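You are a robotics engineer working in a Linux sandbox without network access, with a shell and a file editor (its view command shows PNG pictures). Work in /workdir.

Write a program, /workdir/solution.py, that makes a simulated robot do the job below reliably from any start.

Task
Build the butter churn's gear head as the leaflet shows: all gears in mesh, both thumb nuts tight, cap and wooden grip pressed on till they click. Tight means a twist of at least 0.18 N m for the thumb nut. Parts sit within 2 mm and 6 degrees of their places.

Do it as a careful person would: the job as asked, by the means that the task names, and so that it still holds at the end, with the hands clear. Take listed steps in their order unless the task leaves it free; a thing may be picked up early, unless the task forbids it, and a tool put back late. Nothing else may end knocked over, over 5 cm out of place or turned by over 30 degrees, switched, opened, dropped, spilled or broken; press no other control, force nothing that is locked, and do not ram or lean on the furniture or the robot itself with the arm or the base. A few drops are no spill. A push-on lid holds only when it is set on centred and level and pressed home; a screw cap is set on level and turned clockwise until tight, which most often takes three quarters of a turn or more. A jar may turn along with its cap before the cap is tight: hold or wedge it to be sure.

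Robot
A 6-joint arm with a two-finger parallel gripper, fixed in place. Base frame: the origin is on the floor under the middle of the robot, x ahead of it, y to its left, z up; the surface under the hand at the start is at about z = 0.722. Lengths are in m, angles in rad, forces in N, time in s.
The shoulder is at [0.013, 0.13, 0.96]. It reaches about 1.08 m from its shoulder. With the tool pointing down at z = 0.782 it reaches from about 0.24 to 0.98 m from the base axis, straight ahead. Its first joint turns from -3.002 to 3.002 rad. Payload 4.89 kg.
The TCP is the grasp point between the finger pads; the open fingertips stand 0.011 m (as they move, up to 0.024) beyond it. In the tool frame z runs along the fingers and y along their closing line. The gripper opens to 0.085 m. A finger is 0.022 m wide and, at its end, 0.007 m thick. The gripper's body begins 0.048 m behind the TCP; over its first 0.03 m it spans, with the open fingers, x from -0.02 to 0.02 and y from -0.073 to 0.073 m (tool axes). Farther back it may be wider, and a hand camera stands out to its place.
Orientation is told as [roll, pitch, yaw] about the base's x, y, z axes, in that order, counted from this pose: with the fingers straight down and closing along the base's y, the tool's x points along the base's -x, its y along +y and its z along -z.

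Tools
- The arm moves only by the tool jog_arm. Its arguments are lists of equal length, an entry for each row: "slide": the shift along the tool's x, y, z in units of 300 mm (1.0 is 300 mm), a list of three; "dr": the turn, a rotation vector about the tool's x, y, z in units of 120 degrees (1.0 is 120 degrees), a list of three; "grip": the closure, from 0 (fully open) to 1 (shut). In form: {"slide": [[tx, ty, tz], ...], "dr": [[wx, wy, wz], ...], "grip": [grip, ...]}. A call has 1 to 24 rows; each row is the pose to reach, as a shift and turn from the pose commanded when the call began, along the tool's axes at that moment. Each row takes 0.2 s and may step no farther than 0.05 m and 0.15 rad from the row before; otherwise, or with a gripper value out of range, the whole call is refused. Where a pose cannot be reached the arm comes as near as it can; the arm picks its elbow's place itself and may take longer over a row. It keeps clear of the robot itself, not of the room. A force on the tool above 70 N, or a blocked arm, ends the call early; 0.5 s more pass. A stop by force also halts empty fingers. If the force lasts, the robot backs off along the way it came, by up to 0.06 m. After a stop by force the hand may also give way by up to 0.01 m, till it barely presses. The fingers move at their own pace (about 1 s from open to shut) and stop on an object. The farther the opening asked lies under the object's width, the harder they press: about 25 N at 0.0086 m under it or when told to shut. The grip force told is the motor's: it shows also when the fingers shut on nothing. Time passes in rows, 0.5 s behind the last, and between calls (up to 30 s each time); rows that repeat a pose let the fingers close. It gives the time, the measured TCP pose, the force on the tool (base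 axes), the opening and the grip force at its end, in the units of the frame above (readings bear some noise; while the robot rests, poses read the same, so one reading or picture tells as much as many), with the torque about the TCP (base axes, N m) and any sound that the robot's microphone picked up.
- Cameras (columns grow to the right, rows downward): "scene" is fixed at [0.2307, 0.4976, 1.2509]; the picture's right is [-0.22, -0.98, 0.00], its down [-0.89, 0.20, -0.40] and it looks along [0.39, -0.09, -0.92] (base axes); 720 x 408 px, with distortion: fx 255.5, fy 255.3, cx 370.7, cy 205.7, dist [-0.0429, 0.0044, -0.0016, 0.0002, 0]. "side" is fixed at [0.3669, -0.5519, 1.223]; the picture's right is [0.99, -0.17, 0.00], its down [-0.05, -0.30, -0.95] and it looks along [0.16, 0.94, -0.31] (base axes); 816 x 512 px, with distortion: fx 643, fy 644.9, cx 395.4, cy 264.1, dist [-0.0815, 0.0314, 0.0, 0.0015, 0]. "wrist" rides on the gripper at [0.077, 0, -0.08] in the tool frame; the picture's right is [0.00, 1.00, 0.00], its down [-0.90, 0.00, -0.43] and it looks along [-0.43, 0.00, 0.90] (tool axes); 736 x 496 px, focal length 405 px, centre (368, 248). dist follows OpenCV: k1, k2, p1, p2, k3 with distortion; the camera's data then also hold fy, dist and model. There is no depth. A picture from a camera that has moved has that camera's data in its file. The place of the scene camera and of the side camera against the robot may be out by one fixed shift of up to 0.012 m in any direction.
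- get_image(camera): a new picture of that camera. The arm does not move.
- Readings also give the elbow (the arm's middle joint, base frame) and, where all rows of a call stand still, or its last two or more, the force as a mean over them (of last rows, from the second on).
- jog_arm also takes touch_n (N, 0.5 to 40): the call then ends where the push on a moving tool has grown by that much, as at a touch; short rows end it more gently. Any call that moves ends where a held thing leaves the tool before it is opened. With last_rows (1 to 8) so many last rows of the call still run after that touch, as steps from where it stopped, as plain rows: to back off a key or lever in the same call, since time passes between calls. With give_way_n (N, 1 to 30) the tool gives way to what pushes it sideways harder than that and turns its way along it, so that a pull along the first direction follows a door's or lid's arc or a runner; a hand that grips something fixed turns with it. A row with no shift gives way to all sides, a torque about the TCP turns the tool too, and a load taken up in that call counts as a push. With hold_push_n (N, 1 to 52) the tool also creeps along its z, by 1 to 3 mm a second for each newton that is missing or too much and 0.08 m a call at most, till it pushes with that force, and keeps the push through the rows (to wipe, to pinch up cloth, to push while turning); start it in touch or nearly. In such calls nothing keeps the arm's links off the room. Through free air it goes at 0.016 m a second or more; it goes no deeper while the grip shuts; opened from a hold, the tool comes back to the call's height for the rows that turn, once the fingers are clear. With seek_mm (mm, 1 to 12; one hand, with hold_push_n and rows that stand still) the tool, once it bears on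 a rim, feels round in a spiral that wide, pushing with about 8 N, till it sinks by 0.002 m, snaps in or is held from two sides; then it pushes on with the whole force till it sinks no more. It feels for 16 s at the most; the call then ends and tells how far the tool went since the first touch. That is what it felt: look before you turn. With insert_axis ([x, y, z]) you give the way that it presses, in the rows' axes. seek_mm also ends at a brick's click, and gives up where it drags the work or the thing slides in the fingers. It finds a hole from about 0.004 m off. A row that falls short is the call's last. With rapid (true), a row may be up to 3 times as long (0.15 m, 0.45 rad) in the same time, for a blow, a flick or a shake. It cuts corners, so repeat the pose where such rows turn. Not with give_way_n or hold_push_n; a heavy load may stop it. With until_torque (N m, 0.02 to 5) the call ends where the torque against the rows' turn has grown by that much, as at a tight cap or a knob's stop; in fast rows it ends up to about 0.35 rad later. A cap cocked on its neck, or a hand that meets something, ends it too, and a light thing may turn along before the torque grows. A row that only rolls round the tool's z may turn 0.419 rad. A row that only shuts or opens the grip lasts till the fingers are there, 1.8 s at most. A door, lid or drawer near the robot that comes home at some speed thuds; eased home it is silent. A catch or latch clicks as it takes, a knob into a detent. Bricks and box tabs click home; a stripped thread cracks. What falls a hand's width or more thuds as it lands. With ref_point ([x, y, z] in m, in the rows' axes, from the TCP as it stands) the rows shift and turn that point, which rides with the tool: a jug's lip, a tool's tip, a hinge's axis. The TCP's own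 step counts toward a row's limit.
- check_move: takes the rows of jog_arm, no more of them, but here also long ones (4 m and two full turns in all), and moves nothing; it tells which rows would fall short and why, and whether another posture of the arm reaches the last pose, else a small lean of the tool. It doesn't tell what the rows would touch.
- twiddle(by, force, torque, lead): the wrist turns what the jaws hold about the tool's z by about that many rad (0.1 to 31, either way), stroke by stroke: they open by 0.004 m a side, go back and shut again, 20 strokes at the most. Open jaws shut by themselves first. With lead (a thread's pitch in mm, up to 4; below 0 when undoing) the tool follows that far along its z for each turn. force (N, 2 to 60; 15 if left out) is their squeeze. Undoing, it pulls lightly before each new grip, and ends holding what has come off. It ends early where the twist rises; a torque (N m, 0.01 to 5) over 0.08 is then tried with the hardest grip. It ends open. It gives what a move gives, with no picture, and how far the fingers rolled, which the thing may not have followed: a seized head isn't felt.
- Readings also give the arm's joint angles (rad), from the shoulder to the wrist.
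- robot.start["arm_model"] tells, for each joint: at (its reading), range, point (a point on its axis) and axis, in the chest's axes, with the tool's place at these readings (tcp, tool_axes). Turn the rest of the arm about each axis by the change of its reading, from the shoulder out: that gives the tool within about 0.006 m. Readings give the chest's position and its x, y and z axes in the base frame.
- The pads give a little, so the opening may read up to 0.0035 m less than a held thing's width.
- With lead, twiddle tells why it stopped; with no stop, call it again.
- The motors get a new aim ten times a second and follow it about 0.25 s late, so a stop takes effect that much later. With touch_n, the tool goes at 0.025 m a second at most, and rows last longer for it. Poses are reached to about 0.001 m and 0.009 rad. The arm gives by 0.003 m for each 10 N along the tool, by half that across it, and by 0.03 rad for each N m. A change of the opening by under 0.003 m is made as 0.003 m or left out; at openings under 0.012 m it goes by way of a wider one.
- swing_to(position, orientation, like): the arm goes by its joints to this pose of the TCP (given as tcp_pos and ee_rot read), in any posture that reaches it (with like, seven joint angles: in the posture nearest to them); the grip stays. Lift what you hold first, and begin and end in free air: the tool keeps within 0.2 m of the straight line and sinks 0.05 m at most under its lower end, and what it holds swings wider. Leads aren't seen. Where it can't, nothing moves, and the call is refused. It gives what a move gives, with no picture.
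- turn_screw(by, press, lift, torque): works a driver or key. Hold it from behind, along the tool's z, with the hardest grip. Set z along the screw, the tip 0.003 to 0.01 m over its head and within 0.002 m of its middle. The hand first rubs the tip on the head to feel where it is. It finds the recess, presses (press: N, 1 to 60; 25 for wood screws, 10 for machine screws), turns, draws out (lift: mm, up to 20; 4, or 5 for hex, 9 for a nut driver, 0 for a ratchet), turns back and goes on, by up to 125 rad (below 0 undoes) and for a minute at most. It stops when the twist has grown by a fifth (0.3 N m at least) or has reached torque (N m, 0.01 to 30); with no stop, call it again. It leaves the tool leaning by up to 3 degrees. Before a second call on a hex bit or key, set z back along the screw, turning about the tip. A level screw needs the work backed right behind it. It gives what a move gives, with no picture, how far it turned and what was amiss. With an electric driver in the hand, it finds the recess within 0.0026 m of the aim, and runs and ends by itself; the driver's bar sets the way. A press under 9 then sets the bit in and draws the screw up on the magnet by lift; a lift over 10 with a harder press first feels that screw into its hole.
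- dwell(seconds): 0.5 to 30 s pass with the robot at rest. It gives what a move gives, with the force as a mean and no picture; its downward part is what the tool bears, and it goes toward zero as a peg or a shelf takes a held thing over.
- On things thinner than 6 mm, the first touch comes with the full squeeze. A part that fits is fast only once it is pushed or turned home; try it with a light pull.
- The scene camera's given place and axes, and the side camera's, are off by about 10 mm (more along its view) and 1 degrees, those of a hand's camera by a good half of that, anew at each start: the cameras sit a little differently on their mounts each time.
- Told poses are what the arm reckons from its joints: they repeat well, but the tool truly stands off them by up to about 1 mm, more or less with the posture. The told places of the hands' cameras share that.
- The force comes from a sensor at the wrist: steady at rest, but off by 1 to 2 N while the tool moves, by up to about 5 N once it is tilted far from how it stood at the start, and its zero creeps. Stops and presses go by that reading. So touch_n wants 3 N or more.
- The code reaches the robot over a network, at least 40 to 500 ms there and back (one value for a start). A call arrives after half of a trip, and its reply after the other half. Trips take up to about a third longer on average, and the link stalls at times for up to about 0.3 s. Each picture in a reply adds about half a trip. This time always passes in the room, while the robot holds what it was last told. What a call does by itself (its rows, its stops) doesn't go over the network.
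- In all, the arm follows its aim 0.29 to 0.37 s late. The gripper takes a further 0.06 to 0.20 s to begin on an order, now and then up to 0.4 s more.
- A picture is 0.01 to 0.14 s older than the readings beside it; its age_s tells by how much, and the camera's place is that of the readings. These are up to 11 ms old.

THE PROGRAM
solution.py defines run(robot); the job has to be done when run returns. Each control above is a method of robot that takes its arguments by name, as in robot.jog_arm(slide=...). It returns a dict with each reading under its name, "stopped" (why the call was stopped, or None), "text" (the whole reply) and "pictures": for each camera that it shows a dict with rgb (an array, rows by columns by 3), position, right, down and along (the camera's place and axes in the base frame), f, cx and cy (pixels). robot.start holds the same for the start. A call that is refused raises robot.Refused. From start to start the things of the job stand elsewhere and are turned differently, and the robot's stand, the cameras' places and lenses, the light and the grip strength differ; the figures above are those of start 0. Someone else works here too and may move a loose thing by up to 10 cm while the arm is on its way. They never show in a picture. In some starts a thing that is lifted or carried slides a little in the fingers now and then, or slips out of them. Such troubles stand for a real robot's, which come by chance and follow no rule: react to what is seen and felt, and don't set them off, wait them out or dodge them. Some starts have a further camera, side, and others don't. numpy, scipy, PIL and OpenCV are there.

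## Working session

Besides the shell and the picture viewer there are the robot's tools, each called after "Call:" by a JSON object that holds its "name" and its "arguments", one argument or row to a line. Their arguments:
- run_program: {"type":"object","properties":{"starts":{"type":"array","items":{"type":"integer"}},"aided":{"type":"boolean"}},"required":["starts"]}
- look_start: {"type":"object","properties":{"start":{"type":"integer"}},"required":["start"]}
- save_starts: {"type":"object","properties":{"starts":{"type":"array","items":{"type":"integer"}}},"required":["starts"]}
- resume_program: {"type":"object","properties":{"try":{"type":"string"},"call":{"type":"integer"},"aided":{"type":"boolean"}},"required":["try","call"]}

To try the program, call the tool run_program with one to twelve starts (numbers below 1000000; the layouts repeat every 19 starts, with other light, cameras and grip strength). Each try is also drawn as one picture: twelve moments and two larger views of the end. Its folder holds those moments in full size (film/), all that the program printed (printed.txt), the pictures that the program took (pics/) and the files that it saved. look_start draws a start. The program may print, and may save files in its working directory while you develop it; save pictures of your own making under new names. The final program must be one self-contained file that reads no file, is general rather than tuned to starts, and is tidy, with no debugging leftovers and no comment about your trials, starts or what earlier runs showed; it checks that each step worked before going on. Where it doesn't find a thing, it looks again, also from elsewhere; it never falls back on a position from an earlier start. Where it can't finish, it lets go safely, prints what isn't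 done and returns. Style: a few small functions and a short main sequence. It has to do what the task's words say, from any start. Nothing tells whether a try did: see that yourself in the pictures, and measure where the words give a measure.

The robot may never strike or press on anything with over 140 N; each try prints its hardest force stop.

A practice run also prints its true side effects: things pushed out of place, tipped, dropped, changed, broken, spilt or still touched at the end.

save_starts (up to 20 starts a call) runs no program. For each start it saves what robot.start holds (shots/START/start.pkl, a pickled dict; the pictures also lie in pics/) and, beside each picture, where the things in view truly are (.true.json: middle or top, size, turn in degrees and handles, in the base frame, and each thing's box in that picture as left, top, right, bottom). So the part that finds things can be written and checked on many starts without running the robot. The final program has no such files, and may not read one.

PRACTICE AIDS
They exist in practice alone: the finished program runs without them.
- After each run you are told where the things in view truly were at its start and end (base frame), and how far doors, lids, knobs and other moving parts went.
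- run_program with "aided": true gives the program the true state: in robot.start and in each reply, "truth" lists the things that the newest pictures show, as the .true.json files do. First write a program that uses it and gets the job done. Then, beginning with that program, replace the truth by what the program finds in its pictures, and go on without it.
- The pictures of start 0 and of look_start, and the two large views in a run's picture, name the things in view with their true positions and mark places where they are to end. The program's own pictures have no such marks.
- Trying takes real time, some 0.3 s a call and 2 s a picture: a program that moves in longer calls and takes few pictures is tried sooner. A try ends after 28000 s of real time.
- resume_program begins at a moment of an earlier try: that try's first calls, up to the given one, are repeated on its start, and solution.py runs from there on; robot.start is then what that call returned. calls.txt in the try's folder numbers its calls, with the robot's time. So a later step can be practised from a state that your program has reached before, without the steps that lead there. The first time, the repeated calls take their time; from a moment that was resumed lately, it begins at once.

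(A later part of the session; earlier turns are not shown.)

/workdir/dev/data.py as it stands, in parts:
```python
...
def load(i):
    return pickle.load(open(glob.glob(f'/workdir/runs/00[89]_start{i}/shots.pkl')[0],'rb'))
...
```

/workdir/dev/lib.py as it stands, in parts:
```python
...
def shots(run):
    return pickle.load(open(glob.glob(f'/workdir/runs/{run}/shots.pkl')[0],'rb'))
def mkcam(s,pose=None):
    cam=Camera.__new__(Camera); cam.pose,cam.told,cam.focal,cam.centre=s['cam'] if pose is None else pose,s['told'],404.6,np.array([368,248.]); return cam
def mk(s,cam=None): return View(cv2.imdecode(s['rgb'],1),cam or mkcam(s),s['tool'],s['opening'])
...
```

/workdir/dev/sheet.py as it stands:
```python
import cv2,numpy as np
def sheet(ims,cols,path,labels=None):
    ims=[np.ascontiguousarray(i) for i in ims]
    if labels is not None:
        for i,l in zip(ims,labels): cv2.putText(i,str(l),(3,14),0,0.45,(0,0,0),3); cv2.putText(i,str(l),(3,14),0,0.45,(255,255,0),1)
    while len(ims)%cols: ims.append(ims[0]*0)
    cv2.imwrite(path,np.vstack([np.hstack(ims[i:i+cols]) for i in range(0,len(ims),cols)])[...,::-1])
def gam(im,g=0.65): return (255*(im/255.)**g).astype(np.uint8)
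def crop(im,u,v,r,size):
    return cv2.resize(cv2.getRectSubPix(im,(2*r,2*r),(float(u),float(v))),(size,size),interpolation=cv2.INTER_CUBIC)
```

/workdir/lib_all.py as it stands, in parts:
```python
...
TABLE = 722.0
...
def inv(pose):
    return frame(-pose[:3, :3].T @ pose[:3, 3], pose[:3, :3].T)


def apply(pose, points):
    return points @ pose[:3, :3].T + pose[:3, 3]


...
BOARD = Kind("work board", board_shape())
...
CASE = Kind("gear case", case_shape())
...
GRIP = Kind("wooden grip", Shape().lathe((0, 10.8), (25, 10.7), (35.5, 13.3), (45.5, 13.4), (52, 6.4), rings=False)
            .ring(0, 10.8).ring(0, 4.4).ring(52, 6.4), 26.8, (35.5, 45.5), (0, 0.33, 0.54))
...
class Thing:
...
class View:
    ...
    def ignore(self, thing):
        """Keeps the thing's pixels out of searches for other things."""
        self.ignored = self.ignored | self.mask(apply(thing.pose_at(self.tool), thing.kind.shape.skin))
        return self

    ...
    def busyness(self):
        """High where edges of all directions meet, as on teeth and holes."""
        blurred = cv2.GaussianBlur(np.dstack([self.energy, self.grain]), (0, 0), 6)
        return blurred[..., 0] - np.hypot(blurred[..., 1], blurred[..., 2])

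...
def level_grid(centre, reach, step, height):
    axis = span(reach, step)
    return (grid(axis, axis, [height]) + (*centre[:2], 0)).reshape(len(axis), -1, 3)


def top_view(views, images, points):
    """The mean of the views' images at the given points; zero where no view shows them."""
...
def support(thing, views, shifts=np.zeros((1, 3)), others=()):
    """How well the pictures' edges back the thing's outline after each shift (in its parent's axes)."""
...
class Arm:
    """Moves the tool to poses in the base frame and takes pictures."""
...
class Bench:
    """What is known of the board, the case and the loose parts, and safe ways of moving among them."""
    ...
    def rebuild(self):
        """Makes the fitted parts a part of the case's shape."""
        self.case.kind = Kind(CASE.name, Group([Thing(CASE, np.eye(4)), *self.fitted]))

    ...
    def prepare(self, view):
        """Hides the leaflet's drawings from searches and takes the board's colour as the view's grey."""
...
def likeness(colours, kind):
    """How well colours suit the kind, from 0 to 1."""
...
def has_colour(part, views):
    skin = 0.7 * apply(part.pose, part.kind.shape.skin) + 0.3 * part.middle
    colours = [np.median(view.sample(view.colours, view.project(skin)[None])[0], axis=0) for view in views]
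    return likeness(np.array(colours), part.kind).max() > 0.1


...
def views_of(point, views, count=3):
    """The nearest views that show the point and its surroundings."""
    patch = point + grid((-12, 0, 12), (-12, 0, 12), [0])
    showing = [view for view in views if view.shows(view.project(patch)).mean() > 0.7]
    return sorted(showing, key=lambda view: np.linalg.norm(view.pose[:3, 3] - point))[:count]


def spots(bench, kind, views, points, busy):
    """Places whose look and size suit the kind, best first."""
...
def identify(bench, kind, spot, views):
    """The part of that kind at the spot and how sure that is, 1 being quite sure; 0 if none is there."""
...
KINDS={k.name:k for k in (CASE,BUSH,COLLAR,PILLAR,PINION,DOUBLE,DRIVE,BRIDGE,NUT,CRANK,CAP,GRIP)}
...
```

```bash
cd /workdir && tail -42 runs/021_start8/log.txt; cat dev/lib.py dev/sh.py; cat py ev; ls dev
```

```text
1212.7 plan [0, 0] tip [38.85 -0.    3.25]
1230.9 reached [-0.14 -0.23  0.07 -0.05 -0.03  0.04] crank [238.  736.6 748.3] tilt 0.1 yaw 35 ERR [-0.  -0.4 -0.7] truetilt 0 yaw 36
1234.8 took w 16.0 F [ 0.3 -0.4 -0.8]
1241.5  hold [-0.11  0.04  0.19  0.1   0.17 -0.11] s 0.71 crank [509.1 478.9 893. ] tilt 0.4 yaw -122 ERR [ 0.1 -0.1 -1. ] truetilt 0 yaw -122 shot 123
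1241.5  case [ 0.22 -0.32  0.07  0.    0.    0.11] s 0.45 ERR [-0.3  0.2 -0.5] truetilt 0 yaw -122
1244.0  hold [ 0.04 -0.08  0.12  0.09  0.    0.08] s 0.70 crank [508.8 479.1 857.1] tilt 0.3 yaw -122 ERR [-0.2  0.1 -0.9] truetilt 0 yaw -122 shot 124
1244.0  case [ 0.17  0.16  0.09  0.01  0.01 -0.13] s 0.49 ERR [-0.3 -0.  -0.4] truetilt 0 yaw -122
1250.8 let go F [ 0.1 -1.   0.1] p [509.9 480.  837. ]
1264.5 inspect [-0.83 -0.26  1.81 -1.55  5.3   1.9 ] crank [511.6 478.  822.5] tilt 5.5 yaw -117 ERR [-0.4 -0.  -0.5] truetilt 5 yaw -117 s 0.63 case [-0.97 -1.2  -0.13 -0.03 -0.03 -0.03] shot 126
1264.5 plan [6, 6] tip [38.85 -0.   -3.75]
1280.0 reached [ 0.02  0.01 -0.12  0.13 -0.11 -0.02] crank [511.6 478.  822.5] tilt 5.4 yaw -117 ERR [-0.4 -0.  -0.5] truetilt 5 yaw -117
1285.3 let go F [ 0.6 -1.7  1.6] p [507.8 479.2 826.6]
1298.8 inspect [-0.17 -0.61  1.79 -0.93  5.22  0.13] crank [508.2 480.1 822.9] tilt 5.4 yaw -122 ERR [ 0.2  0.1 -0.1] truetilt 5 yaw -122 s 0.59 case [-0.87  0.    0.3   0.03  0.05  0.01] shot 129
1298.8 ===== axle cap -52.9 call 469 shot 129 cpu 90
1311.9 located axle cap [232.1 576.3 730.7] tilt 0.0 yaw -0 ERR [0.1 0.3 0.7] truetilt 0 yaw 131 s 0.87 shot 131
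1311.9 plan [0, 0] tip [-2.12 -2.12  2.25]
1324.2 reached [ 0.06 -0.01  0.07 -0.07 -0.01  0.  ] axle cap [232.1 576.3 730.7] tilt 0.1 yaw -0 ERR [0.1 0.3 0.7] truetilt 0 yaw 131
1328.1 took w 22.1 F [ 0.2 -0.3  0.7]
1331.6  hold [-0.22 -0.03 -0.08 -0.05 -0.02  0.  ] s 0.62 axle cap [529.1 513.4 884.3] tilt 0.1 yaw 13 ERR [0.1 0.4 0.3] truetilt 0 yaw 144 shot 133
1331.6  case [-0.09  0.05 -0.2  -0.01  0.    0.02] s 0.57 ERR [-0.2  0.2 -0.4] truetilt 0 yaw -122
1334.0  hold [-0.28 -0.32 -0.01  0.03  0.01  0.  ] s 0.57 axle cap [528.8 513.2 848.2] tilt 0.1 yaw 13 ERR [-0.2  0.2  0.2] truetilt 0 yaw 144 shot 134
1334.0  case [-0.09 -0.14 -0.02 -0.   -0.02  0.03] s 0.57 ERR [-0.3  0.4 -0.4] truetilt 0 yaw -122
1338.7 let go F [ 0.1 -0.7  2. ] p [527.8 511.4 851. ]
1352.3 inspect [-0.03 -0.42  1.59 -0.01  0.02  0.05] axle cap [529.7 514.2 831.7] tilt 0.1 yaw -122 ERR [-0.3  0.2  0.7] truetilt 0 yaw 144 s 0.90 case [ 0.15  0.1   0.12 -0.08 -0.07 -0.05] shot 136
1367.4    STOP call 500  snap p [528.9 514.1 862.2] F [-3.5 -3.3 20.8] w 0.0
1380.5 inspect [ 0.17 -0.02  0.4   0.38 -0.27  0.02] axle cap [529.8 514.  830.4] tilt 0.4 yaw -122 ERR [-0.2  0.   0.4] truetilt 0 yaw 144 s 0.91 case [-0.11 -0.23 -0.12 -0.04  0.02 -0.02] shot 138
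1380.5 ===== wooden grip 29.1 call 506 shot 138 cpu 95
1390.5 located wooden grip [656.4 467.5 743.8] tilt 86.1 yaw -19 ERR [-0.6 -0.5 -0.2] truetilt 86 yaw 78 s 0.84 shot 140
1390.5 plan [40, 41] tip [ 3.59 -0.   37.02]
1427.8 reached [-0.31  0.34  0.01  0.09 -0.16 -0.  ] wooden grip [656.5 467.8 744.1] tilt 86.0 yaw -19 ERR [-0.5 -0.2  0.1] truetilt 86 yaw 78
1431.7 took w 26.4 F [-0.5 -3.4  2. ]
1437.4  hold [-0.16  0.05 -0.   -0.05 -0.19  0.  ] s 0.33 wooden grip [482.5 435.9 906.7] tilt 5.2 yaw -122 ERR [ 0.5  0.9 -0.3] truetilt 5 yaw 33 shot 142
1437.4  case [ 0.04  0.23 -0.09  0.01 -0.01  0.04] s 0.57 ERR [-0.2  0.2 -0.5] truetilt 0 yaw -122
1439.7  hold [-0.01 -0.02  0.01  0.03 -0.01  0.  ] s 0.32 wooden grip [483.8 438.9 871. ] tilt 5.1 yaw -122 ERR [ 0.8  0.9 -0. ] truetilt 5 yaw 33 shot 143
1439.7  case [-0.06 -0.09  0.15  0.   -0.02 -0.01] s 0.49 ERR [-0.2  0.4 -0.4] truetilt 0 yaw -122
1446.3 let go F [1.2 2.5 3. ] p [491.4 451.3 869.4]
1461.0 inspect [ 0.47  0.32  1.57  0.7  -0.27  0.06] wooden grip [484.6 441.6 840.5] tilt 4.9 yaw -122 ERR [-0.4 -0.4 -0.5] truetilt 5 yaw 33 s 0.76 case [ 0.19 -0.04  0.06  0.04 -0.05 -0.06] shot 145
1471.0    STOP call 536 stopped in row 13: the force on the tool changed by as much as was asked; the commanded pose now lies on the r  p [482.6 438.1 890. ] F [-0.3 -1.1  3.2] w 0.0
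1473.4    STOP call 537  pop p [482.1 437.  884.6] F [-4.5 -7.6 11.2] w 0.0
1475.9    STOP call 538  snap p [483.  438.  879.7] F [-3.7 -6.8 21.4] w 0.0
1488.5 inspect [ 1.01  0.88 -0.82  0.47  0.86 -0.07] wooden grip [484.7 440.7 837.3] tilt 6.2 yaw -122 ERR [-0.3 -0.3  0.3] truetilt 8 yaw 32 s 0.72 case [-0.34 -0.   -0.58  0.04  0.13  0.07] shot 147
1488.5 end real 2296 cpu 120
"""all src + hooks as a module"""
import glob,os
exec(compile(''.join(open(f).read() for f in sorted(glob.glob('/workdir/src/[a-z]_*.py')))+open('/workdir/dev/hooks.py').read(),'/workdir/lib_all.py','exec'))
open('/workdir/lib_all.py','w').write(''.join(open(f).read() for f in sorted(glob.glob('/workdir/src/[a-z]_*.py')))+open('/workdir/dev/hooks.py').read())
from sheet import *
def draw(view,things,im=None,k=1,col=(0,255,0),others=()):
    im=cv2.resize(gam(view.rgb,.8),None,fx=k,fy=k,interpolation=cv2.INTER_CUBIC) if im is None else im
    for t in things:
        for p in view.edges(t,others)[1]:
            u,v=np.round((p+.5)*k-.5).astype(int); im[v,u]=col
    return im
import pickle
def shots(run):
    return pickle.load(open(glob.glob(f'/workdir/runs/{run}/shots.pkl')[0],'rb'))
def mkcam(s,pose=None):
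    cam=Camera.__new__(Camera); cam.pose,cam.told,cam.focal,cam.centre=s['cam'] if pose is None else pose,s['told'],404.6,np.array([368,248.]); return cam
def mk(s,cam=None): return View(cv2.imdecode(s['rgb'],1),cam or mkcam(s),s['tool'],s['opening'])
class FakeArm: opening=85; 
def bench_of(run):
    S=shots(run); b,c,cam=pickle.load(open(glob.glob(f'/workdir/runs/{run}/state.pkl')[0],'rb'))[:3]
    arm=Arm.__new__(Arm); arm.camera=mkcam(S[0],cam); arm.opening=85; bench=Bench(arm); bench.board,bench.case=Thing(BOARD,b),Thing(CASE,c)
    def view(s):
        return bench.prepare(mk(s,arm.camera))
    return bench,S,view
def small(im,k=.5): return cv2.resize(im,None,fx=k,fy=k,interpolation=cv2.INTER_AREA)[::-1,::-1]
def shade(v,im): im=im.copy(); im[v.ignored>0]=(im[v.ignored>0]*.6+np.array([0,0,70])).astype(np.uint8); return im
# dev/sh.py RUN scale shot...   (shot numbers as in the log, 1-based)
import lib
from lib import *
import sys
S=shots(sys.argv[1]); k=float(sys.argv[2]); n=[int(a) for a in sys.argv[3:]]
sheet([small(gam(cv2.imdecode(S[i-1]['rgb'],1),.8),k) for i in n],max(1,int(2.05/k)),'/workdir/pics/t.png',n)
#!/bin/bash
export PYTHONPATH=/workdir/dev:$PYTHONPATH OMP_NUM_THREADS=1 OPENBLAS_NUM_THREADS=1
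cd /workdir && exec python "$@"
#!/bin/bash
cd /workdir; (./py dev/c2.py 19 20 21 22 24 25 26 27 38 23 28 > /tmp/a.txt 2>&1 & ./py dev/c2.py 31 32 33 34 35 36 37 50 29 30 > /tmp/b.txt 2>&1; wait; cat /tmp/a.txt /tmp/b.txt)
b1.py
b2.py
b3.py
b4.py
b5.py
b6.py
ba.py
base.py
boards.pkl
c1.py
c2.py
c3.py
c4.py
c5.py
c6.py
c7.py
c8.py
cal.pkl
data.py
dv.py
e1.py
e2.py
e3.py
e4.py
e5.py
fix006.npy
fix006b.npy
fix007.npy
fix007b.npy
g1.py
g2.py
geo.py
hooks.py
lib.py
log.py
m0.py
m1.py
m2.py
m3.py
m4.py
m5.py
m6.py
p1.py
sh.py
sheet.py
show.py
sv.py
tr.py
vis.py
```

```bash
cd /workdir && cat > dev/mv.py <<'EOF'
# dev/mv.py RUN : when did things move (by truth)?
import pickle,sys,glob,numpy as np
for run in sys.argv[1:]:
    S=pickle.load(open(f'/workdir/runs/{run}/shots.pkl','rb')); last={}
    print(run)
    for i,s in enumerate(S,1):
        names=[t['name'] for t in s['truth'] or []]
        for t in s['truth'] or []:
            if t['name'] in ('pinion','collar','pillar','thumb nut'): continue
            c=1000*np.array(t['centre']); k=t['name']
            if k in last and np.linalg.norm(c-last[k][0])>4 and c[2]<765 and last[k][0][2]<765:
                j=last[k][1]; d=[np.linalg.norm(x['tool'][:3,3]-last[k][0]) for x in S[j-1:i]]
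                print(' ',k,'shot',j,'->',i,'t %.0f-%.0f'%(S[j-1]['t'],s['t']),last[k][0],'->',c,'yaw',last[k][2],t['yaw'],'tcp dist',np.round(d[:8]))
            last[k]=(c,i,t['yaw'])
print(S[-1]['truth'][0])
EOF
./py dev/mv.py 021_start7 021_start8; sed -n 1,3p runs/021_start7/calls.txt | cut -c1-300
```

```text
021_start7
  wooden grip shot 110 -> 111 t 882-1064 [224. 587. 741.] -> [132. 580. 735.] yaw -86.0 -159.0 tcp dist [314. 294.]
021_start8
  wide bush shot 25 -> 26 t 129-145 [675. 356. 737.] -> [622. 323. 737.] yaw -36.0 -40.0 tcp dist [ 84. 257.]
  wooden grip shot 25 -> 26 t 129-145 [655. 462. 744.] -> [657. 468. 744.] yaw 158.0 78.0 tcp dist [133. 191.]
{'name': 'gear case', 'centre': [0.502, 0.469, 0.781], 'size': [0.25, 0.104, 0.1], 'yaw': -122.0, 'tilt': 0, 'foot_top_z': [0.731, 0.83]}
1 1.1 s jog_arm
2 3.7 s jog_arm
3 3.8 s get_image
```

```bash
cd /workdir && ./py dev/sh.py 021_start7 0.5 129 130 131 132 133 143 144 145 155 156 157 167; cat dev/c2.py; cat dev/p1.py
```

```text
import lib
from lib import *
import os,time,sys
for d in sorted(glob.glob('/workdir/runs/01[5679]*')):
    r=os.path.basename(d)
    if not os.path.exists(d+'/state.pkl') or (sys.argv[1:] and not any(r.endswith(a) for a in sys.argv[1:])): continue
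    bench,S,view=bench_of(r); V=[view(s) for s in S if s['tag']=='survey']; lib.DEBUG=[]
    T=list({(t['name'],tuple(np.round(t['centre'],2))):t for s in S for t in s['truth'] if t['name'] in KINDS and t['name']!='gear case'}.values())
    t0=time.time(); scan(bench,V,apply(bench.board.pose,np.array([0,-110,0.])),560); out=[]; sc=[]
    for t in T:
        c=1000*np.array(t['centre']); m=[p for p in bench.parts if p.kind.name==t['name'] and np.linalg.norm(p.middle-c)<15]
        if not m: out.append('MISS %s t%d %s'%(t['name'],t['tilt'],[('%.2f %.2f'%(x[1],x[3]),x[5]) for x in lib.DEBUG if x[0]==t['name'] and np.linalg.norm(x[2][:2]-c[:2])<30])); continue
        p=m[0]; e=np.linalg.norm(p.middle-c); tl=np.degrees(p.tilt); tt=t['tilt']
        if p.kind in TUBES: tl,tt=min(tl,180-tl),min(tt,180-tt)
        s=[x[3] for x in lib.DEBUG if x[4] is p][0]; sc.append(s)
        if e>2.5 or abs(tl-tt)>4 or s<(.33 if p.kind.teeth else .5): out.append('%s e%.1f t%d/%d s%.2f'%(t['name'],e,tl,tt,s))
    false=[(x[0][:6],round(x[3],2)) for x in lib.DEBUG if x[5] and x[3]>(.3 if KINDS[x[0]].teeth else .45) and not any(t['name']==x[0] and np.linalg.norm(x[4].middle-1000*np.array(t['centre']))<15 for t in T)]
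    print(r[4:],'%.0fs'%(time.time()-t0),len(bench.parts),'; '.join(out),'FALSE' if false else '',str(false).replace('np.float64','') if false else '',flush=True)
# offline: plan all grasps for each dataset
import lib
from lib import *
import os,time,sys
def steps(): return [Step(BUSH, AXLE, 0), Step(PINION, PIN_4, 0), Step(PINION, PIN_5, 0), Step(DOUBLE, PIN_3, 0),
             Step(DRIVE, AXLE, 11), Step(PILLAR, STUD_A, 0), Step(PILLAR, STUD_B, 0), Step(COLLAR, PIN_4, 17),
             Step(COLLAR, PIN_5, 17), Step(BRIDGE, 0, 32), Step(NUT, STUD_A, 38, 6), Step(NUT, STUD_B, 38, 6),
             Step(CRANK, AXLE, 55), Step(CAP, AXLE, 69.5, 0.8), Step(GRIP, AXLE + CRANK_ARM, 66.7, 1)]
for d in sorted(glob.glob('/workdir/runs/01[5679]*')):
    r=os.path.basename(d)
    if not os.path.exists(d+'/state.pkl') or (sys.argv[1:] and not any(r.endswith(a) for a in sys.argv[1:])): continue
    bench,S,view=bench_of(r)
    if os.path.exists(d+'/parts.pkl'): bench.parts=[Thing(KINDS[n],p) for n,p in pickle.load(open(d+'/parts.pkl','rb'))]
    else:
        scan(bench,[view(s) for s in S if s['tag']=='survey'],apply(bench.board.pose,np.array([0,-110,0.])),560); pickle.dump([(p.kind.name,p.pose) for p in bench.parts],open(d+'/parts.pkl','wb'))
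    out=[]; t00=time.time()
    for st in steps():
        known=[p for p in bench.parts if p.kind is st.kind]
        if known:
            part=min(known,key=lambda p:np.linalg.norm(p.middle-bench.case.middle)); t0=time.time(); g=plan(bench,part,seat_goals(bench,st),1.15); dt=time.time()-t0
            if g is None: out.append('%s t%d NONE %.0fs'%(st.kind.name,np.degrees(part.tilt),dt))
            else:
                loc=inv(bench.case.pose@st.seat(bench))@g[1]; tip=apply(loc,Z*finger_length(st.kind.width)); a,b=[np.degrees(angle_between(t[:3,2],-Z)) for t in g]
                if a>3 or b>3 or dt>3 or len(sys.argv)==2: out.append('%s t%d pick%d set%d tip(%.0f,%.0f) %.0fs'%(st.kind.name[-6:],np.degrees(part.tilt),a,b,np.hypot(*tip[:2]),tip[2],dt))
            bench.parts.remove(part)
        bench.fitted.append(Thing(st.kind,st.seat(bench)@spin(.087*(st.kind is CRANK),Y))); bench.rebuild()
    print(r[4:],'%.0fs'%(time.time()-t00),'; '.join(out),flush=True)
```

View /workdir/pics/t.png

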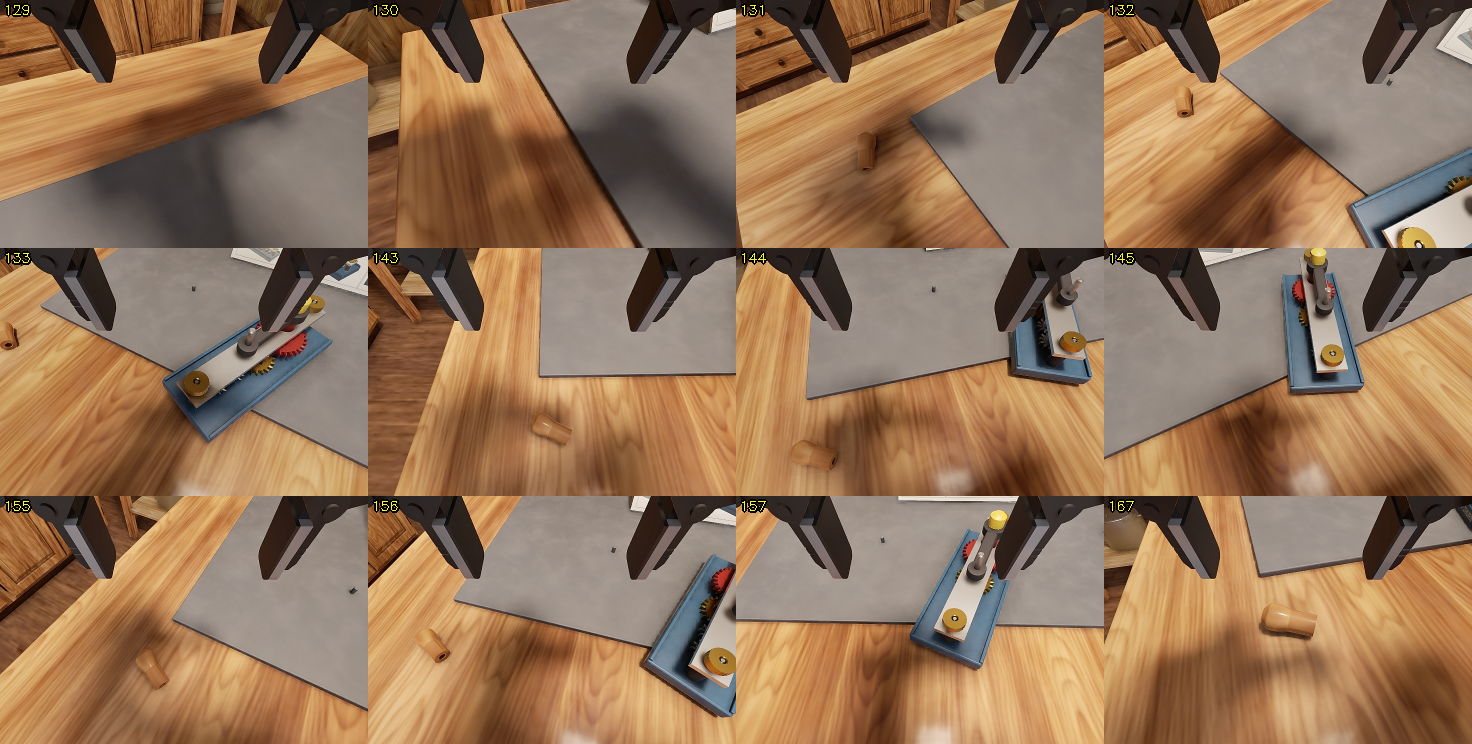

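```bash
cd /workdir && cat >> dev/lib.py <<'EOF'
def bench_at(run,call):
    S=shots(run); st=pickle.load(open(f'/workdir/runs/{run}/state_{call}.pkl','rb'))
    arm=Arm.__new__(Arm); arm.camera=mkcam(S[-1],st['cam']); arm.opening=85; arm.aim=arm.pose=st['aim']; bench=Bench(arm); bench.board,bench.case=Thing(BOARD,st['board']),Thing(CASE,st['case'])
    bench.parts=[Thing(KINDS[n],p) for n,p in st['parts']]; bench.fitted=[Thing(KINDS[n],p) for n,p in st['fitted']]; bench.rebuild(); bench.grey=st['grey']
    return bench,S,lambda i:bench.prepare(mk(S[i-1],arm.camera))
EOF
cat > dev/t1.py <<'EOF'
import lib
from lib import *
import time
bench,S,view=bench_at('021_start7',466); bench.parts=[]; true=np.array([132,580,735.])
ims=[]
for a in (131,143,155):
    V=[view(i) for i in range(a,a+12)]
    points = level_grid(apply(bench.board.pose, -110 * Y), 600, 2, TABLE + 20)
    on_table = (abs(apply(inv(bench.board.pose), points)[..., :2] + (0, 130)) < (540, 270)).all(2)
    for v in V: v.ignore(bench.case)
    busy = top_view(V, [v.busyness() for v in V], points) * on_table
    t0=time.time()
    for k,(c,sp) in zip(range(25),spots(bench,GRIP,V,points,busy)):
        d=np.linalg.norm(sp[:2,3]-true[:2])
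        if d<40 or k<3:
            near=views_of(sp[:3,3],V); s,p=identify(bench,GRIP,sp,near) if len(near)>1 else (0,None)
            print(a,k,'%.3f'%c,sp[:2,3],'d %.0f'%d,len(near),s,p and (support(p,near),p.middle,has_colour(p,near)))
    print(time.time()-t0)
    plan = likeness(top_view(V, [v.colours for v in V], points), GRIP)*(busy>0)
    ims+=[np.dstack([np.clip(x*255,0,255).astype(np.uint8)]*3) for x in (busy*2,plan)]
sheet(ims,3,'/workdir/pics/t.png')
EOF
./py dev/t1.py
```

```text
131 0 0.224 [378.6  430.24] d 289 3 0.0 (array([0.28]), array([359.93, 436.92, 748.62]), np.True_)
131 1 0.224 [706.6  106.24] d 745 3 0.0 (array([0.31]), array([726.34,  86.22, 733.13]), np.True_)
131 2 0.222 [234.6  574.24] d 103 3 0.0 (array([0.32]), array([252.99, 591.81, 733.1 ]), np.False_)
131 17 0.134 [126.6  576.24] d 7 2 1.035830961839786 (array([0.64]), array([132.29, 579.83, 734.24]), np.True_)
6.143581390380859
143 0 0.219 [482.6  328.24] d 432 3 0.0 (array([0.34]), array([494.89, 328.94, 769.33]), np.False_)
143 1 0.205 [316.6  486.24] d 207 3 0.0 (array([0.31]), array([336.81, 477.38, 727.59]), np.True_)
143 2 0.197 [376.6  432.24] d 286 3 0.0 (array([0.31]), array([390.24, 450.52, 743.43]), np.False_)
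143 16 0.129 [122.6  584.24] d 10 2 0.9947701827339611 (array([0.62]), array([131.87, 579.26, 735.46]), np.True_)
5.89358925819397
155 0 0.223 [230.6  574.24] d 99 3 0.0 (array([0.29]), array([239.59, 557.25, 744.49]), np.True_)
155 1 0.220 [480.6  328.24] d 430 3 0.0 (array([0.32]), array([499.55, 328.57, 759.16]), np.False_)
155 2 0.212 [372.6  432.24] d 282 3 0.0 (array([0.33]), array([382.34, 447.45, 754.67]), np.False_)
155 6 0.180 [122.6  582.24] d 10 2 1.0026180184022098 (array([0.62]), array([132.08, 579.53, 734.01]), np.True_)
6.143849849700928
```

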